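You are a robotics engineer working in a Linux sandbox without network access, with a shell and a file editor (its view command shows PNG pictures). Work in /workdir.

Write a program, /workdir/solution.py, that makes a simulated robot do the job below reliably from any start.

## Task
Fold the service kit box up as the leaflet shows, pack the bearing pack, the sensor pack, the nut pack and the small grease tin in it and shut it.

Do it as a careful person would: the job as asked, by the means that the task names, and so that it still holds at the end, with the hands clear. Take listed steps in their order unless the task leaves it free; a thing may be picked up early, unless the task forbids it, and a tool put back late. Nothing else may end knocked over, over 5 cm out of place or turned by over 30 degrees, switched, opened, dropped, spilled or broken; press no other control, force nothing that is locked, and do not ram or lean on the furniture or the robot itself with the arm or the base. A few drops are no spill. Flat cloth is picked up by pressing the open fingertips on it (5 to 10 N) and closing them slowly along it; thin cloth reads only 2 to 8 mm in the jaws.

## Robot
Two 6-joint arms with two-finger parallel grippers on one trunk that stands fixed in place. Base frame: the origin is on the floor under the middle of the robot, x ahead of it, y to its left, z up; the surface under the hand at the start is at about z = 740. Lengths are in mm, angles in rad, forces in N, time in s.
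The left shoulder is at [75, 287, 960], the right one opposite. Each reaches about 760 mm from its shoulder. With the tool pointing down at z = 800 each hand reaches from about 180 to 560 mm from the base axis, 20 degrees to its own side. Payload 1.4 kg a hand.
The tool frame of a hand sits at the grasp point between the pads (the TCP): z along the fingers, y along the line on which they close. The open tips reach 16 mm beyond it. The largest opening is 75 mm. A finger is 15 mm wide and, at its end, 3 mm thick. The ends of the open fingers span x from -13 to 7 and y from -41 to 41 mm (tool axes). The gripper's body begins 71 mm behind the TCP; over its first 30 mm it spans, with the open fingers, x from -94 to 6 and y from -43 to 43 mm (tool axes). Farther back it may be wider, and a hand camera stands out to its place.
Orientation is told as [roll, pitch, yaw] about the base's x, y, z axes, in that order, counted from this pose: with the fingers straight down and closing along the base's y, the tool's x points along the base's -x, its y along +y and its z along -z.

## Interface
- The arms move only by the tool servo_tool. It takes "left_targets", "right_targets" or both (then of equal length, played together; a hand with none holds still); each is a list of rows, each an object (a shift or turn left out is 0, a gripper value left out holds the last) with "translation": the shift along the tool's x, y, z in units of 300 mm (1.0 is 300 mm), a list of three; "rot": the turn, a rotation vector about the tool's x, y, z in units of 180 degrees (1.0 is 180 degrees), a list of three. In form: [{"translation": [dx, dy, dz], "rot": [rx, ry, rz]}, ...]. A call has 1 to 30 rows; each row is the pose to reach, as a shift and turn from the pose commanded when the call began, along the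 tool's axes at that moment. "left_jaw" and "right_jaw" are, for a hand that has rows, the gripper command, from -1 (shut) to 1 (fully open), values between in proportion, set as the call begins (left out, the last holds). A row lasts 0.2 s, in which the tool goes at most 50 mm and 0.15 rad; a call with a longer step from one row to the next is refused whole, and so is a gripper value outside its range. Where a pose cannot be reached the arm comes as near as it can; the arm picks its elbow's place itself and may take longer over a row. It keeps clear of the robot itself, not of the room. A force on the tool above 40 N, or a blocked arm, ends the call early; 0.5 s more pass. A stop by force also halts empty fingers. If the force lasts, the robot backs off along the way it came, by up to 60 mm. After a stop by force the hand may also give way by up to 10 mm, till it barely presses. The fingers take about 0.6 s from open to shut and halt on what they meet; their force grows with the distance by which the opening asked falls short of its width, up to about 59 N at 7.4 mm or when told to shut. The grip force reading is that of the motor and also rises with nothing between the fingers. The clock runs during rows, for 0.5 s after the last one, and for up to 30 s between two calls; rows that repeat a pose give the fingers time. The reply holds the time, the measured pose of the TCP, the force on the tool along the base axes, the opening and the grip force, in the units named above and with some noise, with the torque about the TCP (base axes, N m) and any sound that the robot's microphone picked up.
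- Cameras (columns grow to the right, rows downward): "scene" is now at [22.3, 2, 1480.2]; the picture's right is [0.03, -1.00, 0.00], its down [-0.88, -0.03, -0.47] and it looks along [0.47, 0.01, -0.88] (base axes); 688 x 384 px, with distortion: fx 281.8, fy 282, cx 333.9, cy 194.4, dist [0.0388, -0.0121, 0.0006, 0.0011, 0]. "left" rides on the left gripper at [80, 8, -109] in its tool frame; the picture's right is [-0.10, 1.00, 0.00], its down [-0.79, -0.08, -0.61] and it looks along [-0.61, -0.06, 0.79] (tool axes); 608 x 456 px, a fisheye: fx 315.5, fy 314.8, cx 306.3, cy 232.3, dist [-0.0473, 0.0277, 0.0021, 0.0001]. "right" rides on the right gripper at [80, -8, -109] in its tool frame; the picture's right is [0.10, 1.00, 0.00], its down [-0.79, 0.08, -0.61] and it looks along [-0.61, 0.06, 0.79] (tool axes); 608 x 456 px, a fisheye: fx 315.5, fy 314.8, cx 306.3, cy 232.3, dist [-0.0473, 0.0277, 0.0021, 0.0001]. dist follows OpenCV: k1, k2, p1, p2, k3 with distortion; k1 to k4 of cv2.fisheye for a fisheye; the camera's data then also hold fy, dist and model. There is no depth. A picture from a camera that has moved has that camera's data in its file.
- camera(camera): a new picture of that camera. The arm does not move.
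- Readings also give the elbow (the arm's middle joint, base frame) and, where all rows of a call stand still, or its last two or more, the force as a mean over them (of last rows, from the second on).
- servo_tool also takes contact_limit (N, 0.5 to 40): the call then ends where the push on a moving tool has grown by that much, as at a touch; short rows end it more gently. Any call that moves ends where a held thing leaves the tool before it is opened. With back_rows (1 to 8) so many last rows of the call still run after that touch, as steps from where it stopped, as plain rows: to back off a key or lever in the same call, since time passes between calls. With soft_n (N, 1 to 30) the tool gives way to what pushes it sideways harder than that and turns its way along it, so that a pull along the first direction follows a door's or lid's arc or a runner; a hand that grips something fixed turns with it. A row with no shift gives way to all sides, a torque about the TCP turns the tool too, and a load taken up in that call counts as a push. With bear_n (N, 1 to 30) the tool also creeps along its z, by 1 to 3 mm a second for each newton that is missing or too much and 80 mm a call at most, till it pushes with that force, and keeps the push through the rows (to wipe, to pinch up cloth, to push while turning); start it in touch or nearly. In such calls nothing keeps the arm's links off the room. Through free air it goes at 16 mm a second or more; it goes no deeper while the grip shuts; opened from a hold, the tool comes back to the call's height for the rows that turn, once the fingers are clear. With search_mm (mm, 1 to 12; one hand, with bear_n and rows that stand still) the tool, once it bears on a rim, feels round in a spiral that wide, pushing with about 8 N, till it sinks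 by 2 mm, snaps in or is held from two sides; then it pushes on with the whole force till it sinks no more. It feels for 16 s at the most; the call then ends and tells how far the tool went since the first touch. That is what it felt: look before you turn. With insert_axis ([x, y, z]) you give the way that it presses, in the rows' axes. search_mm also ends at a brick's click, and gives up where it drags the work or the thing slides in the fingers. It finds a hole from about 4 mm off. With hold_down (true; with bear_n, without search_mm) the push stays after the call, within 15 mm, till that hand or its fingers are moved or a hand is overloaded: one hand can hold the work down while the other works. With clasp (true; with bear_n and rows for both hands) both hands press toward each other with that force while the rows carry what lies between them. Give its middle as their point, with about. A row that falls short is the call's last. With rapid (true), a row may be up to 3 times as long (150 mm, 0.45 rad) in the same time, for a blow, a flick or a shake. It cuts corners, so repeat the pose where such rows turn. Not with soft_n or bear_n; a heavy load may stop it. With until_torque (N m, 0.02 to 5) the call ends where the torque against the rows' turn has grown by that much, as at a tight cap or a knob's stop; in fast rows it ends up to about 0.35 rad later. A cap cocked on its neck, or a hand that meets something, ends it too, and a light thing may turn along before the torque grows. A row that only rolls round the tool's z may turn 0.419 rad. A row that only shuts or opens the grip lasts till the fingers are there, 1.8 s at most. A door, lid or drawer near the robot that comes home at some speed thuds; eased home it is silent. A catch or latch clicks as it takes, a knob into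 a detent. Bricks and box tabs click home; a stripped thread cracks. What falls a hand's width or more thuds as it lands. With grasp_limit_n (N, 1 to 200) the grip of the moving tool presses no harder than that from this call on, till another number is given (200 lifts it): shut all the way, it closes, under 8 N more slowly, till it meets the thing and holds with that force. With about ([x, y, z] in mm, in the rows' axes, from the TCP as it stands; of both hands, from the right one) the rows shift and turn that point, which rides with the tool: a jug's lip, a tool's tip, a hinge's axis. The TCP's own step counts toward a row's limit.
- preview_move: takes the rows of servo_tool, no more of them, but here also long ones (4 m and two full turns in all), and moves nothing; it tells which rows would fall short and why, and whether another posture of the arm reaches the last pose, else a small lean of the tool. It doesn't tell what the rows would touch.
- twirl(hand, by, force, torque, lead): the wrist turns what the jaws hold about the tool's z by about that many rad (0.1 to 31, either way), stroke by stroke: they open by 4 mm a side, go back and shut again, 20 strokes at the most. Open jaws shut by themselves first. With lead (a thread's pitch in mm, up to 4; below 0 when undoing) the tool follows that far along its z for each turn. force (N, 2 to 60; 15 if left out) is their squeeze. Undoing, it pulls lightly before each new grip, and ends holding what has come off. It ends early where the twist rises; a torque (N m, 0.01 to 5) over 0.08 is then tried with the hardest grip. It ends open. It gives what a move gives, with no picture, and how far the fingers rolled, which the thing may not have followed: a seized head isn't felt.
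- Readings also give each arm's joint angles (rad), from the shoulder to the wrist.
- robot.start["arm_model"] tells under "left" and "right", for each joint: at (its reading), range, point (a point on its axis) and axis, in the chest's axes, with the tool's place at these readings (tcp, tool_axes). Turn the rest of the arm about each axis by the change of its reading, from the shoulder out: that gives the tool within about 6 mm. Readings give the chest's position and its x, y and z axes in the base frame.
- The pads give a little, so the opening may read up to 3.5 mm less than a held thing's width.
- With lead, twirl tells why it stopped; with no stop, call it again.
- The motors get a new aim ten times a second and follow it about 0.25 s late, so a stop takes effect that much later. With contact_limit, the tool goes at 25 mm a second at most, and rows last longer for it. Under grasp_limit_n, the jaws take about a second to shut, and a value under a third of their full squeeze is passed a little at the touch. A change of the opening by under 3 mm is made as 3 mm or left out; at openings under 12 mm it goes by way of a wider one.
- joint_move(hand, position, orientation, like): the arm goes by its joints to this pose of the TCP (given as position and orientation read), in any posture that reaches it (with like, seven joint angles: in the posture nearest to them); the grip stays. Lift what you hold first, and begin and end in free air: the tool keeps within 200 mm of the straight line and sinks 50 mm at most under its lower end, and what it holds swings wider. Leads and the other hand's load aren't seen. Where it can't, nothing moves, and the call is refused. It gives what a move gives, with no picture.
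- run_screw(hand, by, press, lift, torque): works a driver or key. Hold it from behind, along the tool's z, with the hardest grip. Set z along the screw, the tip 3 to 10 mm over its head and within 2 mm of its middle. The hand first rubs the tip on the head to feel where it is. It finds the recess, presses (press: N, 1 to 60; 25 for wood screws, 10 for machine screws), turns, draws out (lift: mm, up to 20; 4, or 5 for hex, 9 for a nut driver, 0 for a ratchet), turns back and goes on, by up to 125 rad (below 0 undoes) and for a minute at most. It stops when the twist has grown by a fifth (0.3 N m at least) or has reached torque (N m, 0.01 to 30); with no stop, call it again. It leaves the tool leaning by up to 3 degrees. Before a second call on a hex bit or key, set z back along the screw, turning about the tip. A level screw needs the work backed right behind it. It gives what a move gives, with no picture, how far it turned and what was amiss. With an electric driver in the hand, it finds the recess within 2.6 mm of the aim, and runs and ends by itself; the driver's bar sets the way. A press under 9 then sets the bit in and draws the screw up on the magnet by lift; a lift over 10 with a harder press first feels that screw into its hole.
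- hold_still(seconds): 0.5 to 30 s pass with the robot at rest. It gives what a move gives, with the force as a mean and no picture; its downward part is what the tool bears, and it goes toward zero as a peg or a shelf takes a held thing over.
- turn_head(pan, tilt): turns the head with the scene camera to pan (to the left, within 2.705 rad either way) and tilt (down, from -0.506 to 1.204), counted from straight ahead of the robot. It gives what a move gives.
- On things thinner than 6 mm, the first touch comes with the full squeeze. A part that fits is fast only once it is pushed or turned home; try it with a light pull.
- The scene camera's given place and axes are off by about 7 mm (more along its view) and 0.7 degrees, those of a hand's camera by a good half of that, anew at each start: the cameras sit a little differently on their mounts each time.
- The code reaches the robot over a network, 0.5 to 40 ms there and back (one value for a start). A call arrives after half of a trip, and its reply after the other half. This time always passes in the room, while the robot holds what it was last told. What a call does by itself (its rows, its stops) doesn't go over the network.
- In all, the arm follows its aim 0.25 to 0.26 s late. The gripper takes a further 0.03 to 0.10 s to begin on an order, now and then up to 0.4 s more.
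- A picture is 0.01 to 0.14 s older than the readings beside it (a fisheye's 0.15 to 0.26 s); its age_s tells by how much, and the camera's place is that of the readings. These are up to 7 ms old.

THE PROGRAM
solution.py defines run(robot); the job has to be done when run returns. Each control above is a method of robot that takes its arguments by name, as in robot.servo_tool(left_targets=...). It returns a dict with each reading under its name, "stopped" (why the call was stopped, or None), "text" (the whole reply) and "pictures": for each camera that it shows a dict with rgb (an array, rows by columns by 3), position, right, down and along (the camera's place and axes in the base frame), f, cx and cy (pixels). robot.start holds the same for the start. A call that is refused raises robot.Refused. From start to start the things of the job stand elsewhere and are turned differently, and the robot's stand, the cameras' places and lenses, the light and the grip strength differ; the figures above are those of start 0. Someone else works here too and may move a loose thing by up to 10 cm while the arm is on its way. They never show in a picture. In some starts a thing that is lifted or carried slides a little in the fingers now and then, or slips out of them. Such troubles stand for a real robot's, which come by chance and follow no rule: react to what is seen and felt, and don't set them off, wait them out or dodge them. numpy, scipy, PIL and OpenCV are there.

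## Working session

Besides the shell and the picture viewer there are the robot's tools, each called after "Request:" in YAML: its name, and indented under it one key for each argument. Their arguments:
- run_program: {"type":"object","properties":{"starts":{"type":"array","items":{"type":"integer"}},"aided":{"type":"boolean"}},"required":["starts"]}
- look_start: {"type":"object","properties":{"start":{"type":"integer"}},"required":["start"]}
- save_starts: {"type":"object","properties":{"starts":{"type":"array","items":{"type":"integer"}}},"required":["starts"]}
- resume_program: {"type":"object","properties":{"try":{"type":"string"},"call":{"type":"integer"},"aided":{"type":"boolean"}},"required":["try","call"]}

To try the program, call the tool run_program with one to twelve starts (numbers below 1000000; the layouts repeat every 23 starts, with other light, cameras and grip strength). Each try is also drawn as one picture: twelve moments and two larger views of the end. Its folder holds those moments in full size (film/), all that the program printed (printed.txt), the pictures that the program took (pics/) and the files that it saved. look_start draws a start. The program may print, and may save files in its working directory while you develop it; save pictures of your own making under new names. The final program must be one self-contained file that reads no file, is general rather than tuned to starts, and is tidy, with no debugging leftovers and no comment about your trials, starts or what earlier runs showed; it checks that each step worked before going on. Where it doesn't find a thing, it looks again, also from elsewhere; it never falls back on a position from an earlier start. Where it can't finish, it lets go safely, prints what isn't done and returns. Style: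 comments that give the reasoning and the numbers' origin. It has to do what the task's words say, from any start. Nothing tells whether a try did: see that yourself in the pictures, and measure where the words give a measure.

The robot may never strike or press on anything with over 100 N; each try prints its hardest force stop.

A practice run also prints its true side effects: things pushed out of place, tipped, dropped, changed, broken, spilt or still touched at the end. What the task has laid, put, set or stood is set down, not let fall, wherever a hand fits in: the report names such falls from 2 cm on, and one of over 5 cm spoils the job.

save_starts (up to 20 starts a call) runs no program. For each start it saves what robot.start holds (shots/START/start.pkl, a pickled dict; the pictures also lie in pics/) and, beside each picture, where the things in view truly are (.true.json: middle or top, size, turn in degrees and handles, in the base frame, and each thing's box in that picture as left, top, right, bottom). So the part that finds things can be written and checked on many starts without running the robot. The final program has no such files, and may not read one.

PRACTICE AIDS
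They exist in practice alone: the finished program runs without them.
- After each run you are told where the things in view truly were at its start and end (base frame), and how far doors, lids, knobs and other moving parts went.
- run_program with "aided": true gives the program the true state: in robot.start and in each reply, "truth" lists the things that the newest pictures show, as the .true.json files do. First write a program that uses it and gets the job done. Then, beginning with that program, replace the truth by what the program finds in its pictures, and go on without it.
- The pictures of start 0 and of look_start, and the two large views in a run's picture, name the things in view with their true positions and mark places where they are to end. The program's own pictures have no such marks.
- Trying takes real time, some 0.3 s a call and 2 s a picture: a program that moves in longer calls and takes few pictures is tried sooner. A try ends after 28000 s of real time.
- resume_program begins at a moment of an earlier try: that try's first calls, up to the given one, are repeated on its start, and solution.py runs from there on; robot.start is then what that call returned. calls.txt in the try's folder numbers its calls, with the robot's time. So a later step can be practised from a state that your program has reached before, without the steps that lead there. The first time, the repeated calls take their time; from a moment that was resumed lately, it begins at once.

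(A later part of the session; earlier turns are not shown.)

Request:
run_program:
  starts: [73,99,83,84,85,86,87,88,89,90,91,92]
  aided: true

```text
start 73: the program ran to its end; ended at 1815 s after 910 calls; force stops 0; side effects: none; picture: runs/112_start73/film.png
truly, at the start (base frame, mm): service kit box middle [428.0, 188.0, 741.0], turned 13.0 degrees; bearing pack middle [408.0, -57.0, 749.0], turned 118.0 degrees; service kit box inside top [428.0, 190.0, 743.0], turned 13.0 degrees; sensor pack middle [380.0, -208.0, 749.0], turned -178.0 degrees; nut pack middle [541.0, -155.0, 749.0], turned -47.0 degrees; small grease tin middle [259.0, 4.0, 749.0], turned -108.0 degrees; service kit box left side middle [314.0, 162.0, 741.0], turned to 0.0 degrees (shut 90.0, open 0.0); service kit box left front ear middle [337.0, 62.0, 741.0], turned to -0.0 degrees (shut 90.0, open 0.0); service kit box front wall middle [451.0, 88.0, 741.0], turned to -0.0 degrees (shut 90.0, open 0.0); service kit box left back ear middle [292.0, 261.0, 741.0], turned to 0.0 degrees (shut 90.0, open 0.0); service kit box wall top middle [457.0, 60.0, 741.0], turned to -0.0 degrees (shut 90.0, open 0.0); service kit box inner wall middle [463.0, 32.0, 741.0], turned to -0.0 degrees (shut 90.0, open 0.0); service kit box back wall middle [406.0, 288.0, 741.0], turned to -0.0 degrees (shut 90.0, open 0.0); service kit box left lid wing middle [280.0, 362.0, 741.0], turned to 0.0 degrees (shut 90.0, open 0.0); service kit box right side middle [543.0, 214.0, 741.0], turned to 0.0 degrees (shut 90.0, open 0.0); service kit box right front ear middle [565.0, 114.0, 741.0], turned to -0.0 degrees (shut 90.0, open 0.0)
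truly, at the end (base frame, mm): service kit box middle [397.0, 46.0, 741.0], turned -12.0 degrees; service kit box inside top [397.0, 47.0, 743.0], turned -12.0 degrees; service kit box left back ear middle [350.0, 130.0, 767.0], turned to 89.4 degrees (shut 90.0, open 0.0); service kit box back wall middle [412.0, 122.0, 767.0], turned to 87.5 degrees (shut 90.0, open 0.0)
truly, parts that move: service kit box left side turns from 90 (shut) to 0 (open) degrees: 0 at the start, 0 to 143.1 on the way, 89.5 at the end; service kit box left front ear turns from 90 (shut) to 0 (open) degrees: -0 at the start, -14.6 to 149 on the way, 89.6 at the end; service kit box front wall turns from 90 (shut) to 0 (open) degrees: -0 at the start, -1.2 to 92.7 on the way, 89.4 at the end; service kit box left back ear turns from 90 (shut) to 0 (open) degrees: 0 at the start, -14.8 to 149.4 on the way, 89.4 at the end; service kit box wall top turns from 90 (shut) to 0 (open) degrees: -0 at the start, -0.1 to 90 on the way, 88.6 at the end; service kit box inner wall turns from 90 (shut) to 0 (open) degrees: -0 at the start, -0 to 121.4 on the way, 90.6 at the end; service kit box back wall turns from 90 (shut) to 0 (open) degrees: -0 at the start, -1.2 to 90.5 on the way, 87.5 at the end; service kit box left lid wing turns from 90 (shut) to 0 (open) degrees: 0 at the start, 0 to 161.1 on the way, 95.8 at the end
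DONE
end call 910 1815s real 2533s cpu 252s

start 99: the program ran to its end; ended at 1698 s after 851 calls; force stops 0; side effects: none; picture: runs/112_start99/film.png
truly, at the start (base frame, mm): service kit box middle [470.0, 299.0, 741.0], turned 151.0 degrees; bearing pack middle [414.0, -43.0, 749.0], turned 100.0 degrees; service kit box inside top [470.0, 298.0, 743.0], turned 151.0 degrees; sensor pack middle [543.0, -199.0, 749.0], turned 92.0 degrees; nut pack middle [719.0, -43.0, 749.0], turned -148.0 degrees; small grease tin middle [559.0, -50.0, 749.0], turned 99.0 degrees; service kit box right lid wing middle [278.0, 175.0, 741.0], turned to 0.0 degrees (shut 90.0, open 0.0); service kit box lid middle [373.0, 126.0, 741.0], turned to -0.0 degrees (shut 90.0, open 0.0); service kit box right back ear middle [319.0, 268.0, 741.0], turned to 0.0 degrees (shut 90.0, open 0.0); service kit box lid flap middle [327.0, 45.0, 741.0], turned to 0.0 degrees (shut 90.0, open 0.0); service kit box back wall middle [420.0, 210.0, 741.0], turned to -0.0 degrees (shut 90.0, open 0.0); service kit box left lid wing middle [464.0, 71.0, 741.0], turned to 0.0 degrees (shut 90.0, open 0.0); service kit box right side middle [368.0, 357.0, 741.0], turned to 0.0 degrees (shut 90.0, open 0.0); service kit box left back ear middle [522.0, 153.0, 741.0], turned to 0.0 degrees (shut 90.0, open 0.0); service kit box left side middle [573.0, 242.0, 741.0], turned to -0.0 degrees (shut 90.0, open 0.0); service kit box right front ear middle [419.0, 446.0, 741.0], turned to -0.0 degrees (shut 90.0, open 0.0)
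truly, at the end (base frame, mm): service kit box middle [401.0, -9.0, 741.0], turned -3.0 degrees
truly, parts that move: service kit box right lid wing turns from 90 (shut) to 0 (open) degrees: 0 at the start, 0 to 165.5 on the way, 97.7 at the end; service kit box lid turns from 90 (shut) to 0 (open) degrees: -0 at the start, -14.4 to 92.2 on the way, 91.8 at the end; service kit box right back ear turns from 90 (shut) to 0 (open) degrees: 0 at the start, -24.9 to 149.4 on the way, 89.4 at the end; service kit box lid flap turns from 90 (shut) to 0 (open) degrees: 0 at the start, 0 to 118.8 on the way, 87.8 at the end; service kit box back wall turns from 90 (shut) to 0 (open) degrees: -0 at the start, -1.5 to 90.5 on the way, 87.5 at the end; service kit box left lid wing turns from 90 (shut) to 0 (open) degrees: 0 at the start, 0 to 156.9 on the way, 93.3 at the end; service kit box right side turns from 90 (shut) to 0 (open) degrees: 0 at the start, 0 to 146.8 on the way, 89.5 at the end; service kit box left back ear turns from 90 (shut) to 0 (open) degrees: 0 at the start, -3.7 to 150.2 on the way, 89.4 at the end
DONE
end call 851 1698s real 2215s cpu 211s

start 83: the program ran to its end; ended at 1569 s after 818 calls; force stops 0; side effects: none; picture: runs/112_start83/film.png
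truly, at the start (base frame, mm): service kit box middle [474.0, 154.0, 741.0], turned 19.0 degrees; bearing pack middle [577.0, -271.0, 749.0], turned 104.0 degrees; service kit box inside top [474.0, 156.0, 743.0], turned 19.0 degrees; sensor pack middle [519.0, -126.0, 749.0], turned -30.0 degrees; nut pack middle [617.0, -90.0, 749.0], turned -51.0 degrees; small grease tin middle [349.0, -180.0, 749.0], turned -100.0 degrees; service kit box left side middle [364.0, 116.0, 741.0], turned to 0.0 degrees (shut 90.0, open 0.0); service kit box left back ear middle [331.0, 212.0, 741.0], turned to 0.0 degrees (shut 90.0, open 0.0); service kit box left front ear middle [397.0, 19.0, 741.0], turned to -0.0 degrees (shut 90.0, open 0.0); service kit box back wall middle [441.0, 251.0, 741.0], turned to -0.0 degrees (shut 90.0, open 0.0); service kit box front wall middle [508.0, 57.0, 741.0], turned to -0.0 degrees (shut 90.0, open 0.0); service kit box left lid wing middle [308.0, 311.0, 741.0], turned to 0.0 degrees (shut 90.0, open 0.0); service kit box wall top middle [517.0, 30.0, 741.0], turned to -0.0 degrees (shut 90.0, open 0.0); service kit box inner wall middle [527.0, 3.0, 741.0], turned to -0.0 degrees (shut 90.0, open 0.0); service kit box lid middle [409.0, 342.0, 741.0], turned to 0.0 degrees (shut 90.0, open 0.0); service kit box right side middle [585.0, 192.0, 741.0], turned to 0.0 degrees (shut 90.0, open 0.0)
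truly, at the end (base frame, mm): service kit box middle [406.0, 23.0, 741.0], turned 19.0 degrees; service kit box inside top [405.0, 25.0, 743.0], turned 19.0 degrees; nut pack middle [371.0, -13.0, 752.0], turned -70.0 degrees; service kit box back wall middle [381.0, 96.0, 767.0], turned to 87.5 degrees (shut 90.0, open 0.0)
truly, parts that move: service kit box left side turns from 90 (shut) to 0 (open) degrees: 0 at the start, 0 to 144.6 on the way, 89.5 at the end; service kit box left back ear turns from 90 (shut) to 0 (open) degrees: 0 at the start, -19 to 149.4 on the way, 89.4 at the end; service kit box left front ear turns from 90 (shut) to 0 (open) degrees: -0 at the start, -18.7 to 149.5 on the way, 89.6 at the end; service kit box back wall turns from 90 (shut) to 0 (open) degrees: -0 at the start, -1 to 90.5 on the way, 87.5 at the end; service kit box front wall turns from 90 (shut) to 0 (open) degrees: -0 at the start, -0.1 to 91.3 on the way, 89.4 at the end; service kit box left lid wing turns from 90 (shut) to 0 (open) degrees: 0 at the start, 0 to 158.8 on the way, 94 at the end; service kit box wall top turns from 90 (shut) to 0 (open) degrees: -0 at the start, -0.2 to 89 on the way, 88.4 at the end; service kit box inner wall turns from 90 (shut) to 0 (open) degrees: -0 at the start, -0 to 124.6 on the way, 90.8 at the end
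DONE
end call 818 1569s real 2252s cpu 168s

start 84: the program ran to its end; ended at 1639 s after 827 calls; force stops 0; side effects: none; picture: runs/112_start84/film.png
truly, at the start (base frame, mm): service kit box middle [555.0, 146.0, 741.0], turned 37.0 degrees; bearing pack middle [614.0, -122.0, 749.0], turned 105.0 degrees; service kit box inside top [554.0, 147.0, 743.0], turned 37.0 degrees; sensor pack middle [524.0, -108.0, 749.0], turned 12.0 degrees; nut pack middle [429.0, -121.0, 749.0], turned 7.0 degrees; small grease tin middle [369.0, -261.0, 749.0], turned -106.0 degrees; service kit box left back ear middle [400.0, 156.0, 741.0], turned to 0.0 degrees (shut 90.0, open 0.0); service kit box left lid wing middle [347.0, 243.0, 741.0], turned to 0.0 degrees (shut 90.0, open 0.0); service kit box left side middle [461.0, 75.0, 741.0], turned to 0.0 degrees (shut 90.0, open 0.0); service kit box left front ear middle [524.0, -7.0, 741.0], turned to -0.0 degrees (shut 90.0, open 0.0); service kit box back wall middle [493.0, 227.0, 741.0], turned to -0.0 degrees (shut 90.0, open 0.0); service kit box lid middle [434.0, 304.0, 741.0], turned to 0.0 degrees (shut 90.0, open 0.0); service kit box lid flap middle [378.0, 378.0, 741.0], turned to 0.0 degrees (shut 90.0, open 0.0); service kit box wall top middle [634.0, 41.0, 741.0], turned to -0.0 degrees (shut 90.0, open 0.0); service kit box inner wall middle [651.0, 19.0, 741.0], turned to -0.0 degrees (shut 90.0, open 0.0); service kit box front wall middle [617.0, 64.0, 741.0], turned to -0.0 degrees (shut 90.0, open 0.0)
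truly, at the end (base frame, mm): service kit box middle [403.0, 46.0, 741.0], turned -11.0 degrees; service kit box left back ear middle [355.0, 130.0, 767.0], turned to 89.4 degrees (shut 90.0, open 0.0); service kit box back wall middle [418.0, 122.0, 767.0], turned to 87.5 degrees (shut 90.0, open 0.0)
truly, parts that move: service kit box left back ear turns from 90 (shut) to 0 (open) degrees: 0 at the start, -9.5 to 149.2 on the way, 89.4 at the end; service kit box left lid wing turns from 90 (shut) to 0 (open) degrees: 0 at the start, 0 to 156.6 on the way, 93.5 at the end; service kit box left side turns from 90 (shut) to 0 (open) degrees: 0 at the start, 0 to 140.6 on the way, 89.5 at the end; service kit box left front ear turns from 90 (shut) to 0 (open) degrees: -0 at the start, -9.3 to 149.3 on the way, 89.6 at the end; service kit box back wall turns from 90 (shut) to 0 (open) degrees: -0 at the start, -1.1 to 90.5 on the way, 87.5 at the end; service kit box lid turns from 90 (shut) to 0 (open) degrees: 0 at the start, -7.1 to 92.6 on the way, 92.6 at the end; service kit box lid flap turns from 90 (shut) to 0 (open) degrees: 0 at the start, 0 to 119.1 on the way, 87.1 at the end; service kit box wall top turns from 90 (shut) to 0 (open) degrees: -0 at the start, -0.1 to 90.7 on the way, 89.1 at the end
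DONE
end call 827 1639s real 2413s cpu 254s

start 85: the program ran to its end; ended at 1563 s after 744 calls; force stops 0; side effects: none; picture: runs/112_start85/film.png
truly, at the start (base frame, mm): service kit box middle [425.0, 211.0, 741.0], turned -14.0 degrees; bearing pack middle [505.0, -7.0, 749.0], turned -131.0 degrees; service kit box inside top [426.0, 213.0, 743.0], turned -14.0 degrees; sensor pack middle [410.0, -41.0, 749.0], turned 94.0 degrees; nut pack middle [402.0, -110.0, 749.0], turned -57.0 degrees; small grease tin middle [707.0, -70.0, 749.0], turned 0.0 degrees; service kit box left side middle [311.0, 239.0, 741.0], turned to -0.0 degrees (shut 90.0, open 0.0); service kit box left front ear middle [287.0, 139.0, 741.0], turned to -0.0 degrees (shut 90.0, open 0.0); service kit box left back ear middle [335.0, 337.0, 741.0], turned to 0.0 degrees (shut 90.0, open 0.0); service kit box front wall middle [401.0, 112.0, 741.0], turned to -0.0 degrees (shut 90.0, open 0.0); service kit box back wall middle [449.0, 311.0, 741.0], turned to -0.0 degrees (shut 90.0, open 0.0); service kit box wall top middle [395.0, 84.0, 741.0], turned to -0.0 degrees (shut 90.0, open 0.0); service kit box inner wall middle [388.0, 56.0, 741.0], turned to -0.0 degrees (shut 90.0, open 0.0); service kit box right side middle [539.0, 184.0, 741.0], turned to 0.0 degrees (shut 90.0, open 0.0); service kit box left lid wing middle [369.0, 433.0, 741.0], turned to 0.0 degrees (shut 90.0, open 0.0); service kit box right front ear middle [515.0, 84.0, 741.0], turned to -0.0 degrees (shut 90.0, open 0.0)
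truly, at the end (base frame, mm): service kit box middle [406.0, 49.0, 741.0], turned -11.0 degrees; bearing pack middle [588.0, -159.0, 749.0], turned -90.0 degrees; service kit box inside top [406.0, 50.0, 743.0], turned -11.0 degrees; sensor pack middle [485.0, -197.0, 749.0], turned 89.0 degrees; nut pack middle [402.0, -216.0, 749.0], turned 0.0 degrees; small grease tin middle [707.0, -70.0, 749.0], turned 0.0 degrees; service kit box lid flap middle [454.0, 306.0, 823.0], turned to 68.6 degrees (shut 90.0, open 0.0); service kit box left lid wing middle [356.0, 251.0, 800.0], turned to 94.1 degrees (shut 90.0, open 0.0); service kit box lid middle [441.0, 238.0, 780.0], turned to -0.8 degrees (shut 90.0, open 0.0); service kit box right lid wing middle [526.0, 220.0, 800.0], turned to 89.3 degrees (shut 90.0, open 0.0); service kit box back wall middle [424.0, 148.0, 750.0], turned to 18.8 degrees (shut 90.0, open 0.0); service kit box left back ear middle [357.0, 133.0, 767.0], turned to 87.7 degrees (shut 90.0, open 0.0); service kit box wall top middle [393.0, -24.0, 793.0], turned to 88.6 degrees (shut 90.0, open 0.0); service kit box front wall middle [392.0, -27.0, 767.0], turned to 89.4 degrees (shut 90.0, open 0.0); service kit box inner wall middle [393.0, -20.0, 768.0], turned to 90.6 degrees (shut 90.0, open 0.0); service kit box right side middle [496.0, 32.0, 767.0], turned to 89.1 degrees (shut 90.0, open 0.0)
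truly, parts that move: service kit box left side turns from 90 (shut) to 0 (open) degrees: -0 at the start, -0 to 140.5 on the way, 89.1 at the end; service kit box left front ear turns from 90 (shut) to 0 (open) degrees: -0 at the start, -9.1 to 149.3 on the way, 89.6 at the end; service kit box left back ear turns from 90 (shut) to 0 (open) degrees: 0 at the start, -9.4 to 150.5 on the way, 87.7 at the end; service kit box front wall turns from 90 (shut) to 0 (open) degrees: -0 at the start, -1.2 to 90.5 on the way, 89.4 at the end; service kit box back wall turns from 90 (shut) to 0 (open) degrees: -0 at the start, -1.2 to 64.4 on the way, 18.8 at the end; service kit box wall top turns from 90 (shut) to 0 (open) degrees: -0 at the start, -0.2 to 89.8 on the way, 88.6 at the end; service kit box inner wall turns from 90 (shut) to 0 (open) degrees: -0 at the start, -0 to 121.5 on the way, 90.6 at the end; service kit box right side turns from 90 (shut) to 0 (open) degrees: 0 at the start, 0 to 139.3 on the way, 89.1 at the end
FAILED Defeat('the carrying of the bearing pack has not worked') 
end call 744 1563s real 2185s cpu 235s

start 86: the program ran to its end; ended at 1666 s after 838 calls; force stops 0; side effects: none; picture: runs/112_start86/film.png
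truly, at the start (base frame, mm): service kit box middle [366.0, 372.0, 741.0], turned 33.0 degrees; bearing pack middle [405.0, -175.0, 749.0], turned 107.0 degrees; service kit box inside top [365.0, 374.0, 743.0], turned 33.0 degrees; sensor pack middle [287.0, -4.0, 749.0], turned 92.0 degrees; nut pack middle [381.0, 75.0, 749.0], turned 109.0 degrees; small grease tin middle [296.0, -136.0, 749.0], turned 21.0 degrees; service kit box left front ear middle [325.0, 222.0, 741.0], turned to -0.0 degrees (shut 90.0, open 0.0); service kit box left side middle [268.0, 308.0, 741.0], turned to 0.0 degrees (shut 90.0, open 0.0); service kit box front wall middle [422.0, 287.0, 741.0], turned to -0.0 degrees (shut 90.0, open 0.0); service kit box wall top middle [438.0, 263.0, 741.0], turned to -0.0 degrees (shut 90.0, open 0.0); service kit box inner wall middle [454.0, 239.0, 741.0], turned to -0.0 degrees (shut 90.0, open 0.0); service kit box left back ear middle [212.0, 393.0, 741.0], turned to 0.0 degrees (shut 90.0, open 0.0); service kit box back wall middle [309.0, 458.0, 741.0], turned to -0.0 degrees (shut 90.0, open 0.0); service kit box right front ear middle [520.0, 351.0, 741.0], turned to -0.0 degrees (shut 90.0, open 0.0); service kit box right side middle [463.0, 437.0, 741.0], turned to -0.0 degrees (shut 90.0, open 0.0); service kit box left lid wing middle [165.0, 482.0, 741.0], turned to 0.0 degrees (shut 90.0, open 0.0)
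truly, at the end (base frame, mm): service kit box middle [403.0, 24.0, 741.0], turned 18.0 degrees; nut pack middle [365.0, -12.0, 752.0], turned 108.0 degrees; service kit box back wall middle [378.0, 98.0, 767.0], turned to 87.5 degrees (shut 90.0, open 0.0)
truly, parts that move: service kit box left front ear turns from 90 (shut) to 0 (open) degrees: -0 at the start, -11.3 to 149.4 on the way, 89.6 at the end; service kit box left side turns from 90 (shut) to 0 (open) degrees: 0 at the start, 0 to 141.5 on the way, 89.5 at the end; service kit box front wall turns from 90 (shut) to 0 (open) degrees: -0 at the start, -0.2 to 91.5 on the way, 89.4 at the end; service kit box wall top turns from 90 (shut) to 0 (open) degrees: -0 at the start, -0.2 to 88.7 on the way, 87.8 at the end; service kit box inner wall turns from 90 (shut) to 0 (open) degrees: -0 at the start, -0 to 122.9 on the way, 91.4 at the end; service kit box left back ear turns from 90 (shut) to 0 (open) degrees: 0 at the start, -11.5 to 149.7 on the way, 89.4 at the end; service kit box back wall turns from 90 (shut) to 0 (open) degrees: -0 at the start, -1.2 to 90.5 on the way, 87.5 at the end; service kit box right front ear turns from 90 (shut) to 0 (open) degrees: -0 at the start, -5.5 to 141.7 on the way, 89.6 at the end
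DONE
end call 838 1666s real 2428s cpu 276s

start 87: the program ran to its end; ended at 1796 s after 932 calls; force stops 0; side effects: none; picture: runs/112_start87/film.png
truly, at the start (base frame, mm): service kit box middle [402.0, 145.0, 741.0], turned -36.0 degrees; bearing pack middle [445.0, -81.0, 749.0], turned 31.0 degrees; service kit box inside top [403.0, 147.0, 743.0], turned -36.0 degrees; sensor pack middle [310.0, -74.0, 749.0], turned -89.0 degrees; nut pack middle [347.0, -147.0, 749.0], turned -134.0 degrees; small grease tin middle [538.0, -173.0, 749.0], turned 74.0 degrees; service kit box left front ear middle [247.0, 130.0, 741.0], turned to -0.0 degrees (shut 90.0, open 0.0); service kit box left side middle [307.0, 214.0, 741.0], turned to 0.0 degrees (shut 90.0, open 0.0); service kit box inner wall middle [309.0, 16.0, 741.0], turned to -0.0 degrees (shut 90.0, open 0.0); service kit box front wall middle [343.0, 62.0, 741.0], turned to -0.0 degrees (shut 90.0, open 0.0); service kit box wall top middle [326.0, 39.0, 741.0], turned to -0.0 degrees (shut 90.0, open 0.0); service kit box right front ear middle [438.0, -6.0, 741.0], turned to -0.0 degrees (shut 90.0, open 0.0); service kit box left back ear middle [366.0, 296.0, 741.0], turned to 0.0 degrees (shut 90.0, open 0.0); service kit box back wall middle [462.0, 228.0, 741.0], turned to -0.0 degrees (shut 90.0, open 0.0); service kit box right side middle [497.0, 77.0, 741.0], turned to 0.0 degrees (shut 90.0, open 0.0); service kit box left lid wing middle [433.0, 372.0, 741.0], turned to 0.0 degrees (shut 90.0, open 0.0)
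truly, at the end (base frame, mm): service kit box middle [407.0, 30.0, 741.0], turned 19.0 degrees; nut pack middle [376.0, -3.0, 752.0], turned 109.0 degrees; service kit box back wall middle [382.0, 103.0, 767.0], turned to 87.5 degrees (shut 90.0, open 0.0)
truly, parts that move: service kit box left front ear turns from 90 (shut) to 0 (open) degrees: -0 at the start, -25.5 to 149.4 on the way, 89.6 at the end; service kit box left side turns from 90 (shut) to 0 (open) degrees: 0 at the start, 0 to 147 on the way, 89.7 at the end; service kit box inner wall turns from 90 (shut) to 0 (open) degrees: -0 at the start, -0 to 124.6 on the way, 91 at the end; service kit box front wall turns from 90 (shut) to 0 (open) degrees: -0 at the start, -1.1 to 90.5 on the way, 89.4 at the end; service kit box wall top turns from 90 (shut) to 0 (open) degrees: -0 at the start, -0 to 89.8 on the way, 88.2 at the end; service kit box right front ear turns from 90 (shut) to 0 (open) degrees: -0 at the start, -6.2 to 149.2 on the way, 89.6 at the end; service kit box left back ear turns from 90 (shut) to 0 (open) degrees: 0 at the start, -25.8 to 149.8 on the way, 89.4 at the end; service kit box back wall turns from 90 (shut) to 0 (open) degrees: -0 at the start, -1 to 90.5 on the way, 87.5 at the end
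DONE
end call 932 1796s real 2463s cpu 187s

start 88: the program ran to its end; ended at 1588 s after 816 calls; force stops 0; side effects: none; picture: runs/112_start88/film.png
truly, at the start (base frame, mm): service kit box middle [447.0, 259.0, 741.0], turned 3.0 degrees; bearing pack middle [364.0, -80.0, 749.0], turned 26.0 degrees; service kit box inside top [447.0, 261.0, 743.0], turned 3.0 degrees; sensor pack middle [301.0, 28.0, 749.0], turned 9.0 degrees; nut pack middle [527.0, -42.0, 749.0], turned -133.0 degrees; small grease tin middle [389.0, -230.0, 749.0], turned 67.0 degrees; service kit box left side middle [330.0, 253.0, 741.0], turned to 0.0 degrees (shut 90.0, open 0.0); service kit box left front ear middle [335.0, 151.0, 741.0], turned to -0.0 degrees (shut 90.0, open 0.0); service kit box left back ear middle [325.0, 355.0, 741.0], turned to 0.0 degrees (shut 90.0, open 0.0); service kit box front wall middle [452.0, 157.0, 741.0], turned to -0.0 degrees (shut 90.0, open 0.0); service kit box wall top middle [453.0, 128.0, 741.0], turned to -0.0 degrees (shut 90.0, open 0.0); service kit box inner wall middle [454.0, 99.0, 741.0], turned to -0.0 degrees (shut 90.0, open 0.0); service kit box back wall middle [442.0, 361.0, 741.0], turned to -0.0 degrees (shut 90.0, open 0.0); service kit box left lid wing middle [331.0, 456.0, 741.0], turned to 0.0 degrees (shut 90.0, open 0.0); service kit box right side middle [564.0, 264.0, 741.0], turned to 0.0 degrees (shut 90.0, open 0.0); service kit box right front ear middle [568.0, 162.0, 741.0], turned to -0.0 degrees (shut 90.0, open 0.0)
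truly, at the end (base frame, mm): service kit box middle [401.0, 45.0, 741.0], turned -10.0 degrees; service kit box left back ear middle [351.0, 128.0, 767.0], turned to 89.4 degrees (shut 90.0, open 0.0); service kit box back wall middle [414.0, 122.0, 767.0], turned to 87.5 degrees (shut 90.0, open 0.0)
truly, parts that move: service kit box left side turns from 90 (shut) to 0 (open) degrees: 0 at the start, 0 to 141.7 on the way, 89.5 at the end; service kit box left front ear turns from 90 (shut) to 0 (open) degrees: -0 at the start, -11.6 to 149.6 on the way, 89.6 at the end; service kit box left back ear turns from 90 (shut) to 0 (open) degrees: 0 at the start, -11.8 to 149.5 on the way, 89.4 at the end; service kit box front wall turns from 90 (shut) to 0 (open) degrees: -0 at the start, -0.2 to 90.5 on the way, 89.4 at the end; service kit box wall top turns from 90 (shut) to 0 (open) degrees: -0 at the start, -0.3 to 90.1 on the way, 88.5 at the end; service kit box inner wall turns from 90 (shut) to 0 (open) degrees: -0 at the start, -0 to 124.4 on the way, 90.7 at the end; service kit box back wall turns from 90 (shut) to 0 (open) degrees: -0 at the start, -1.2 to 90.5 on the way, 87.5 at the end; service kit box left lid wing turns from 90 (shut) to 0 (open) degrees: 0 at the start, 0 to 161.3 on the way, 96.1 at the end
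DONE
end call 816 1588s real 2133s cpu 173s

start 89: the program ran to its end; ended at 1584 s after 848 calls; force stops 0; side effects: none; picture: runs/112_start89/film.png
truly, at the start (base frame, mm): service kit box middle [485.0, 268.0, 741.0], turned 32.0 degrees; bearing pack middle [404.0, -221.0, 749.0], turned 30.0 degrees; service kit box inside top [484.0, 269.0, 743.0], turned 32.0 degrees; sensor pack middle [617.0, -125.0, 749.0], turned 88.0 degrees; nut pack middle [374.0, 8.0, 749.0], turned 128.0 degrees; small grease tin middle [528.0, -126.0, 749.0], turned 60.0 degrees; service kit box left side middle [385.0, 206.0, 741.0], turned to 0.0 degrees (shut 90.0, open 0.0); service kit box left front ear middle [440.0, 119.0, 741.0], turned to -0.0 degrees (shut 90.0, open 0.0); service kit box left back ear middle [332.0, 293.0, 741.0], turned to 0.0 degrees (shut 90.0, open 0.0); service kit box front wall middle [539.0, 181.0, 741.0], turned to -0.0 degrees (shut 90.0, open 0.0); service kit box back wall middle [431.0, 355.0, 741.0], turned to -0.0 degrees (shut 90.0, open 0.0); service kit box wall top middle [554.0, 157.0, 741.0], turned to -0.0 degrees (shut 90.0, open 0.0); service kit box left lid wing middle [288.0, 384.0, 741.0], turned to 0.0 degrees (shut 90.0, open 0.0); service kit box inner wall middle [569.0, 132.0, 741.0], turned to -0.0 degrees (shut 90.0, open 0.0); service kit box lid middle [380.0, 437.0, 741.0], turned to -0.0 degrees (shut 90.0, open 0.0); service kit box right side middle [584.0, 330.0, 741.0], turned to -0.0 degrees (shut 90.0, open 0.0)
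truly, at the end (base frame, mm): service kit box middle [416.0, 17.0, 741.0], turned 8.0 degrees; service kit box back wall middle [405.0, 93.0, 767.0], turned to 87.5 degrees (shut 90.0, open 0.0); service kit box left back ear middle [343.0, 80.0, 767.0], turned to 89.4 degrees (shut 90.0, open 0.0)
truly, parts that move: service kit box left side turns from 90 (shut) to 0 (open) degrees: 0 at the start, 0 to 143.4 on the way, 89.5 at the end; service kit box left front ear turns from 90 (shut) to 0 (open) degrees: -0 at the start, -15 to 149.6 on the way, 89.6 at the end; service kit box left back ear turns from 90 (shut) to 0 (open) degrees: 0 at the start, -15.4 to 149.5 on the way, 89.4 at the end; service kit box front wall turns from 90 (shut) to 0 (open) degrees: -0 at the start, -0.6 to 90.8 on the way, 89.4 at the end; service kit box back wall turns from 90 (shut) to 0 (open) degrees: -0 at the start, -1.8 to 90.5 on the way, 87.5 at the end; service kit box wall top turns from 90 (shut) to 0 (open) degrees: -0 at the start, -0.2 to 89.1 on the way, 88.2 at the end; service kit box left lid wing turns from 90 (shut) to 0 (open) degrees: 0 at the start, 0 to 154.5 on the way, 92 at the end; service kit box inner wall turns from 90 (shut) to 0 (open) degrees: -0 at the start, -0 to 121.3 on the way, 91 at the end
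DONE
end call 848 1584s real 2073s cpu 122s

start 90: the program ran to its end; ended at 1728 s after 873 calls; force stops 0; side effects: none; picture: runs/112_start90/film.png
truly, at the start (base frame, mm): service kit box middle [475.0, 178.0, 741.0], turned 24.0 degrees; bearing pack middle [467.0, -138.0, 749.0], turned 98.0 degrees; service kit box inside top [474.0, 180.0, 743.0], turned 24.0 degrees; sensor pack middle [393.0, -57.0, 749.0], turned -172.0 degrees; nut pack middle [622.0, -143.0, 749.0], turned -45.0 degrees; small grease tin middle [400.0, -294.0, 749.0], turned -101.0 degrees; service kit box left side middle [368.0, 131.0, 741.0], turned to 0.0 degrees (shut 90.0, open 0.0); service kit box left back ear middle [327.0, 224.0, 741.0], turned to 0.0 degrees (shut 90.0, open 0.0); service kit box back wall middle [433.0, 272.0, 741.0], turned to -0.0 degrees (shut 90.0, open 0.0); service kit box left lid wing middle [295.0, 320.0, 741.0], turned to 0.0 degrees (shut 90.0, open 0.0); service kit box left front ear middle [410.0, 37.0, 741.0], turned to -0.0 degrees (shut 90.0, open 0.0); service kit box lid middle [394.0, 360.0, 741.0], turned to -0.0 degrees (shut 90.0, open 0.0); service kit box front wall middle [517.0, 85.0, 741.0], turned to -0.0 degrees (shut 90.0, open 0.0); service kit box wall top middle [528.0, 59.0, 741.0], turned to -0.0 degrees (shut 90.0, open 0.0); service kit box right side middle [582.0, 226.0, 741.0], turned to -0.0 degrees (shut 90.0, open 0.0); service kit box right back ear middle [540.0, 319.0, 741.0], turned to 0.0 degrees (shut 90.0, open 0.0)
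truly, at the end (base frame, mm): service kit box middle [403.0, 14.0, 741.0], turned -12.0 degrees; service kit box inside top [404.0, 16.0, 743.0], turned -12.0 degrees; service kit box left back ear middle [356.0, 99.0, 767.0], turned to 89.4 degrees (shut 90.0, open 0.0); service kit box wall top middle [389.0, -58.0, 793.0], turned to 89.3 degrees (shut 90.0, open 0.0)
truly, parts that move: service kit box left side turns from 90 (shut) to 0 (open) degrees: 0 at the start, 0 to 143.7 on the way, 89.5 at the end; service kit box left back ear turns from 90 (shut) to 0 (open) degrees: 0 at the start, -16.7 to 150 on the way, 89.4 at the end; service kit box back wall turns from 90 (shut) to 0 (open) degrees: -0 at the start, -2.8 to 90.5 on the way, 87.6 at the end; service kit box left lid wing turns from 90 (shut) to 0 (open) degrees: 0 at the start, 0 to 160.8 on the way, 95.2 at the end; service kit box left front ear turns from 90 (shut) to 0 (open) degrees: -0 at the start, -16.5 to 149.9 on the way, 89.6 at the end; service kit box lid turns from 90 (shut) to 0 (open) degrees: -0 at the start, -10 to 93.2 on the way, 93.2 at the end; service kit box front wall turns from 90 (shut) to 0 (open) degrees: -0 at the start, -0.1 to 90.7 on the way, 89.4 at the end; service kit box wall top turns from 90 (shut) to 0 (open) degrees: -0 at the start, -0.3 to 90.8 on the way, 89.3 at the end
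DONE
end call 873 1728s real 2657s cpu 345s

start 91: the program ran to its end; ended at 1650 s after 838 calls; force stops 0; side effects: none; picture: runs/112_start91/film.png
truly, at the start (base frame, mm): service kit box middle [494.0, 104.0, 741.0], turned 33.0 degrees; bearing pack middle [453.0, -120.0, 749.0], turned 98.0 degrees; service kit box inside top [493.0, 105.0, 743.0], turned 33.0 degrees; sensor pack middle [399.0, -337.0, 749.0], turned 35.0 degrees; nut pack middle [404.0, -210.0, 749.0], turned 90.0 degrees; small grease tin middle [276.0, -286.0, 749.0], turned -128.0 degrees; service kit box left back ear middle [341.0, 126.0, 741.0], turned to 0.0 degrees (shut 90.0, open 0.0); service kit box left side middle [396.0, 40.0, 741.0], turned to 0.0 degrees (shut 90.0, open 0.0); service kit box left lid wing middle [295.0, 216.0, 741.0], turned to 0.0 degrees (shut 90.0, open 0.0); service kit box left front ear middle [452.0, -46.0, 741.0], turned to -0.0 degrees (shut 90.0, open 0.0); service kit box back wall middle [438.0, 190.0, 741.0], turned to -0.0 degrees (shut 90.0, open 0.0); service kit box lid middle [386.0, 271.0, 741.0], turned to 0.0 degrees (shut 90.0, open 0.0); service kit box front wall middle [550.0, 18.0, 741.0], turned to -0.0 degrees (shut 90.0, open 0.0); service kit box wall top middle [566.0, -6.0, 741.0], turned to -0.0 degrees (shut 90.0, open 0.0); service kit box lid flap middle [335.0, 349.0, 741.0], turned to 0.0 degrees (shut 90.0, open 0.0); service kit box inner wall middle [581.0, -30.0, 741.0], turned to -0.0 degrees (shut 90.0, open 0.0)
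truly, at the end (base frame, mm): service kit box middle [406.0, 25.0, 741.0], turned 9.0 degrees; service kit box back wall middle [394.0, 101.0, 767.0], turned to 90.0 degrees (shut 90.0, open 0.0); service kit box left back ear middle [332.0, 87.0, 767.0], turned to 89.6 degrees (shut 90.0, open 0.0)
truly, parts that move: service kit box left back ear turns from 90 (shut) to 0 (open) degrees: 0 at the start, -17.7 to 149.5 on the way, 89.6 at the end; service kit box left side turns from 90 (shut) to 0 (open) degrees: 0 at the start, 0 to 144.2 on the way, 89.5 at the end; service kit box left lid wing turns from 90 (shut) to 0 (open) degrees: 0 at the start, 0 to 159.6 on the way, 94.7 at the end; service kit box left front ear turns from 90 (shut) to 0 (open) degrees: -0 at the start, -17.4 to 149.6 on the way, 89.6 at the end; service kit box back wall turns from 90 (shut) to 0 (open) degrees: -0 at the start, -1 to 90.5 on the way, 90 at the end; service kit box lid turns from 90 (shut) to 0 (open) degrees: 0 at the start, -8.5 to 92.6 on the way, 92.6 at the end; service kit box front wall turns from 90 (shut) to 0 (open) degrees: -0 at the start, -1.1 to 91.1 on the way, 89.4 at the end; service kit box wall top turns from 90 (shut) to 0 (open) degrees: -0 at the start, -0 to 89.3 on the way, 88.1 at the end
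DONE
end call 838 1650s real 2589s cpu 359s

start 92: the program ran to its end; ended at 1726 s after 868 calls; force stops 0; side effects: none; picture: runs/112_start92/film.png
truly, at the start (base frame, mm): service kit box middle [415.0, 151.0, 741.0], turned 14.0 degrees; bearing pack middle [307.0, -151.0, 749.0], turned -67.0 degrees; service kit box inside top [415.0, 153.0, 743.0], turned 14.0 degrees; sensor pack middle [399.0, -339.0, 749.0], turned 152.0 degrees; nut pack middle [581.0, -71.0, 749.0], turned 156.0 degrees; small grease tin middle [476.0, -195.0, 749.0], turned 170.0 degrees; service kit box left side middle [302.0, 122.0, 741.0], turned to 0.0 degrees (shut 90.0, open 0.0); service kit box left back ear middle [277.0, 220.0, 741.0], turned to 0.0 degrees (shut 90.0, open 0.0); service kit box left front ear middle [328.0, 22.0, 741.0], turned to -0.0 degrees (shut 90.0, open 0.0); service kit box back wall middle [390.0, 250.0, 741.0], turned to -0.0 degrees (shut 90.0, open 0.0); service kit box front wall middle [441.0, 52.0, 741.0], turned to -0.0 degrees (shut 90.0, open 0.0); service kit box wall top middle [448.0, 24.0, 741.0], turned to -0.0 degrees (shut 90.0, open 0.0); service kit box left lid wing middle [262.0, 320.0, 741.0], turned to 0.0 degrees (shut 90.0, open 0.0); service kit box inner wall middle [455.0, -4.0, 741.0], turned to -0.0 degrees (shut 90.0, open 0.0); service kit box lid middle [366.0, 344.0, 741.0], turned to 0.0 degrees (shut 90.0, open 0.0); service kit box right side middle [529.0, 180.0, 741.0], turned to 0.0 degrees (shut 90.0, open 0.0)
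truly, at the end (base frame, mm): service kit box middle [402.0, 35.0, 741.0], turned 18.0 degrees; nut pack middle [372.0, 2.0, 752.0], turned -71.0 degrees; service kit box back wall middle [377.0, 108.0, 767.0], turned to 87.5 degrees (shut 90.0, open 0.0)
truly, parts that move: service kit box left side turns from 90 (shut) to 0 (open) degrees: 0 at the start, 0 to 144.6 on the way, 89.5 at the end; service kit box left back ear turns from 90 (shut) to 0 (open) degrees: 0 at the start, -18.8 to 141.4 on the way, 89.4 at the end; service kit box left front ear turns from 90 (shut) to 0 (open) degrees: -0 at the start, -18.5 to 149.8 on the way, 89.6 at the end; service kit box back wall turns from 90 (shut) to 0 (open) degrees: -0 at the start, -2.2 to 90.5 on the way, 87.5 at the end; service kit box front wall turns from 90 (shut) to 0 (open) degrees: -0 at the start, -0.2 to 90.6 on the way, 89.4 at the end; service kit box wall top turns from 90 (shut) to 0 (open) degrees: -0 at the start, -0.1 to 90 on the way, 88.4 at the end; service kit box left lid wing turns from 90 (shut) to 0 (open) degrees: 0 at the start, 0 to 157.8 on the way, 93.8 at the end; service kit box inner wall turns from 90 (shut) to 0 (open) degrees: -0 at the start, -0 to 124.2 on the way, 90.8 at the end
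DONE
end call 868 1726s real 2368s cpu 216s
```

```bash
cd /workdir; python3 dev/sm.py 112 | cut -c1-520; tail -32 runs/112_start85/log.txt | cut -c1-200; tail -12 runs/112_start91/log.txt | cut -c1-200
```

```text
112_start73 Ps+ Ps+ Ss+ Ps- Ps- Ss- Tbe- Pt Pt Tbe+ cbe csm D Tfe- D Tfe+ Sf Sf Riw < inner wall has jammed> Riw Siw Pfl Pfl Pw+ Pw- Pw- Sw- Sw+ Lb Bfl cbe cse cnu csm SHUTl | DONE
112_start83 Ps- Ps- Ss- csm cse D Ps+ Ss+ Pt Pt Tfe- Tbe+ D Tbe- Tfe+ Sf Riw Siw Pfl Pw- Pw- Sw- Pw+ D Sw+ Lb Bfl cbe LOST cse cnu csm SHUTl | DONE
112_start84 Ps- Ps- Ss- cnu cse D Ps+ Ss+ Pt Pt Tfe- Tbe+ D Tbe- Tfe+ Sf Riw Siw Pfl Pw+ Pw- Sw- Sw+ Lb Bfl cbe cse <it is not held> cse cnu csm SHUTl | DONE
112_start85 Ps+ Ps- Ss+ Ps- cnu cse cbe D Ps- Ss- Pt Pt Pt Tfe- Tbe+ D Tbe- Tfe+ Sf Riw Siw Pfl Pw+ Pw- Sw- Sw+ Lb Bfl cbe < the right arm's reach> cbe < the right arm's reach> cbe < the right arm's reach> cbe < the right arm's reach> cbe < the right arm's reach> cbe < the right arm's reach> cbe < the right arm's reach> cbe < the right arm's reach> cbe < the right arm's reach> | FAILED Defeat('the carrying of the bearing pack has not work
112_start86 Ps+ Ss+ Ps- Ss- Pt Tbe+ cbe csm cse <it is not held> cse cnu D Tfe- D Tbe- Tfe+ Sf Riw Siw Pfl Pw- Pw- Sw- Pw+ D Sw+ Lb Bfl cbe cse cnu csm SHUTl | DONE
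112_start87 Ps+ Ss+ Ps- Ps- Ss- Tbe- Pt Pt cnu cbe cse D Pt Tfe- Tbe+ D Tfe+ Sf Riw Siw Pfl Pw- Pw- D Sw- D Pw+ Sw+ Lb Bfl cbe LOST cbe LOST cbe cse cnu csm SHUTl | DONE
112_start88 Ps+ Ps- Ss- Ss+ Pt Tbe- Pt Tbe+ cbe cnu cse D Tfe- D Tfe+ Sf Riw Siw Pfl Pw- Sw- Pw+ Sw+ Lb Bfl cbe cse cnu LOST csm SHUTl | DONE
112_start89 Ps- Ss- Ss- csm cnu D Ps+ Ss+ Tbe- Pt Tfe- Tbe+ D Tfe+ Sf Riw Siw Pfl Pw+ <f the left arm's reach> Pw- Pw- Sw- D Pw+ Sw+ Lb D Bfl cbe cse cnu LOST csm SHUTl LOST | DONE
112_start90 Ps- Ps- Ss- cbe cse D Ps+ Ss+ Pt Pt Tfe- Tbe+ D Tbe- Tfe+ Sf Riw Siw Pfl Pw+ Pw- Pw- Sw+ D Sw- Lb Bfl cbe cse cnu cnu csm <STOP left the tool> <it is not held> csm SHUTl | DONE
112_start91 Ps- Ss- cbe D Ps+ Ss+ Pt Tbe+ Tbe- Pt Pt Tfe- D Tfe+ Sf Riw Siw Pfl Pw+ Pw- Sw- D Sw+ Lb D Bfl cbe cse cnu csm SHUTl | DONE
112_start92 Ps- Ss- cbe D Ps+ Ss+ Pt Pt Tfe- Tbe+ cbe csm cnu D Tfe+ Tbe- Sf Riw Siw Pfl Pw- Pw- Sw- D Pw+ Sw+ Lb Bfl cbe <STOP left the tool> <it is not held> cbe cse cnu csm SHUTl | DONE
112_start99 Ps+ Ps+ Ss+ Ps- Ss- Pt Tbe+ Tfe+ csm cbe D Tfe- Tbe- Sf D Riw Siw Pfl Pw+ Sw+ D Pw- Sw- Lb Bfl cbe cse LOST rnu rnu rnu rnu rnu rnu cnu cnu csm SHUTl | DONE
== bend of the flap: left 31 [118, 15, 30, 1, -15] (0, 35) call 674
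held 1499s call 692 b=13 fl=119 | l [-32.9 259.3  51.5] want [-30.  255.8  57.5] F [-0.6  1.4  1.1] w 2.1 55.0
  #98 r 1508s 32/32 d[ 0.3  0.  -0.1] e[-4 -2 1] b=21? fl=34?(69)
  #99 l 1508s 121/123 d[-0.7 -0.3  0.2] e[-4 -2 1] b=20 fl=64(69)
-- carry call 699 1508s real 2124s box [402.1  47.  -10.4]
== carry bearing pack: right z [ 0.  -0.3 -1. ] [ 582.  -161.1] -> [369.9  87.5 743. ] call 699
bearing pack: a pose is out of the right arm's reach
-- carry call 704 1517s real 2133s box [402.1  46.8 -10.3]
== carry bearing pack: right z [ 0.  -0.3 -1. ] [ 583.3 -159.8] -> [369.8  87.3 743. ] call 704
bearing pack: a pose is out of the right arm's reach
-- carry call 709 1522s real 2140s box [402.1  47.  -10.3]
== carry bearing pack: right z [ 0.   0.3 -1. ] [ 583.8 -159.3] -> [369.8  87.4 743. ] call 709
bearing pack: a pose is out of the right arm's reach
-- carry call 714 1528s real 2146s box [402.1  47.1 -10.2]
== carry bearing pack: right z [ 0.  -0.3 -1. ] [ 583.8 -159.3] -> [369.8  87.5 743. ] call 714
bearing pack: a pose is out of the right arm's reach
-- carry call 719 1534s real 2152s box [402.2  46.8 -10.3]
== carry bearing pack: right z [ 0.  -0.3 -1. ] [ 583.3 -160.9] -> [369.9  87.2 743. ] call 719
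bearing pack: a pose is out of the right arm's reach
-- carry call 724 1540s real 2158s box [402.2  46.9 -10.3]
== carry bearing pack: right z [ 0.  -0.3 -1. ] [ 583.8 -159.8] -> [369.9  87.3 743. ] call 724
bearing pack: a pose is out of the right arm's reach
-- carry call 729 1546s real 2164s box [402.2  46.8 -10.3]
== carry bearing pack: right z [ 0.  -0.3 -1. ] [ 582.9 -160. ] -> [369.9  87.2 743. ] call 729
bearing pack: a pose is out of the right arm's reach
-- carry call 734 1551s real 2171s box [402.3  46.8 -10.3]
== carry bearing pack: right z [ 0.  -0.3 -1. ] [ 584. -160.] -> [370.   87.2 743. ] call 734
bearing pack: a pose is out of the right arm's reach
-- carry call 739 1557s real 2177s box [402.3  46.8 -10.3]
== carry bearing pack: right z [ 0.  -0.3 -1. ] [ 583.8 -160.4] -> [370.   87.2 743. ] call 739
bearing pack: a pose is out of the right arm's reach
-- carry call 744 1563s real 2185s box [402.4  46.7 -10.3]
== carry small grease tin: right z [-0.5  0.  -0.9] [ 276.7 -283.6] -> [439.8  67.4 743. ] call 718
grasp 1515s call 725  | r [-175.  -283.1    5. ] want [-177.5 -282.     5. ] F [-0.7 -0.6  6.4] w 42.0 8.9
-- advance call 736 1532s real 2411s box [406.8  27.9   9.7]
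== shut of the lid: left 38 [1, 0] 0 call 736
in 1609s call 800 b=86 l=77 fl=98 | r [  0.2 -63.   71.8] want [ -0.  -61.9  73.9] F [ 0.4 -2.5  0.3] w 0.0 39.4
in 1616s call 807 l=82 fl=99 | r [  0.1 -64.1  61.5] want [ -0.  -63.2  64.2] F [ 0.4 -3.3  0.2] w 0.0 39.2
in 1622s call 814 l=85 fl=92 | r [  0.1 -66.3  56.2] want [  0.  -64.8  57.4] F [ 0.1 -4.   0.9] w 0.0 38.9
  #109 r 1628s 84/91 d[-1.5  0.1 -0.3] e[1 4 1] fl=91?(90)
  #110 r 1630s 88/93 d[0.9 0.3 0.3] e[1 4 1] fl=91?(90)
  #111 r 1643s 65/68 d[-0.7 -1.2 -0. ] e[1 5 1] l=88?(93)
  #112 l 1643s 72/72 d[-0.6  0.9 -0.1] e[1 4 1] l=92?(93)
  #113 s 1643s 68/68 e[0 4 1] l=93(93)
```

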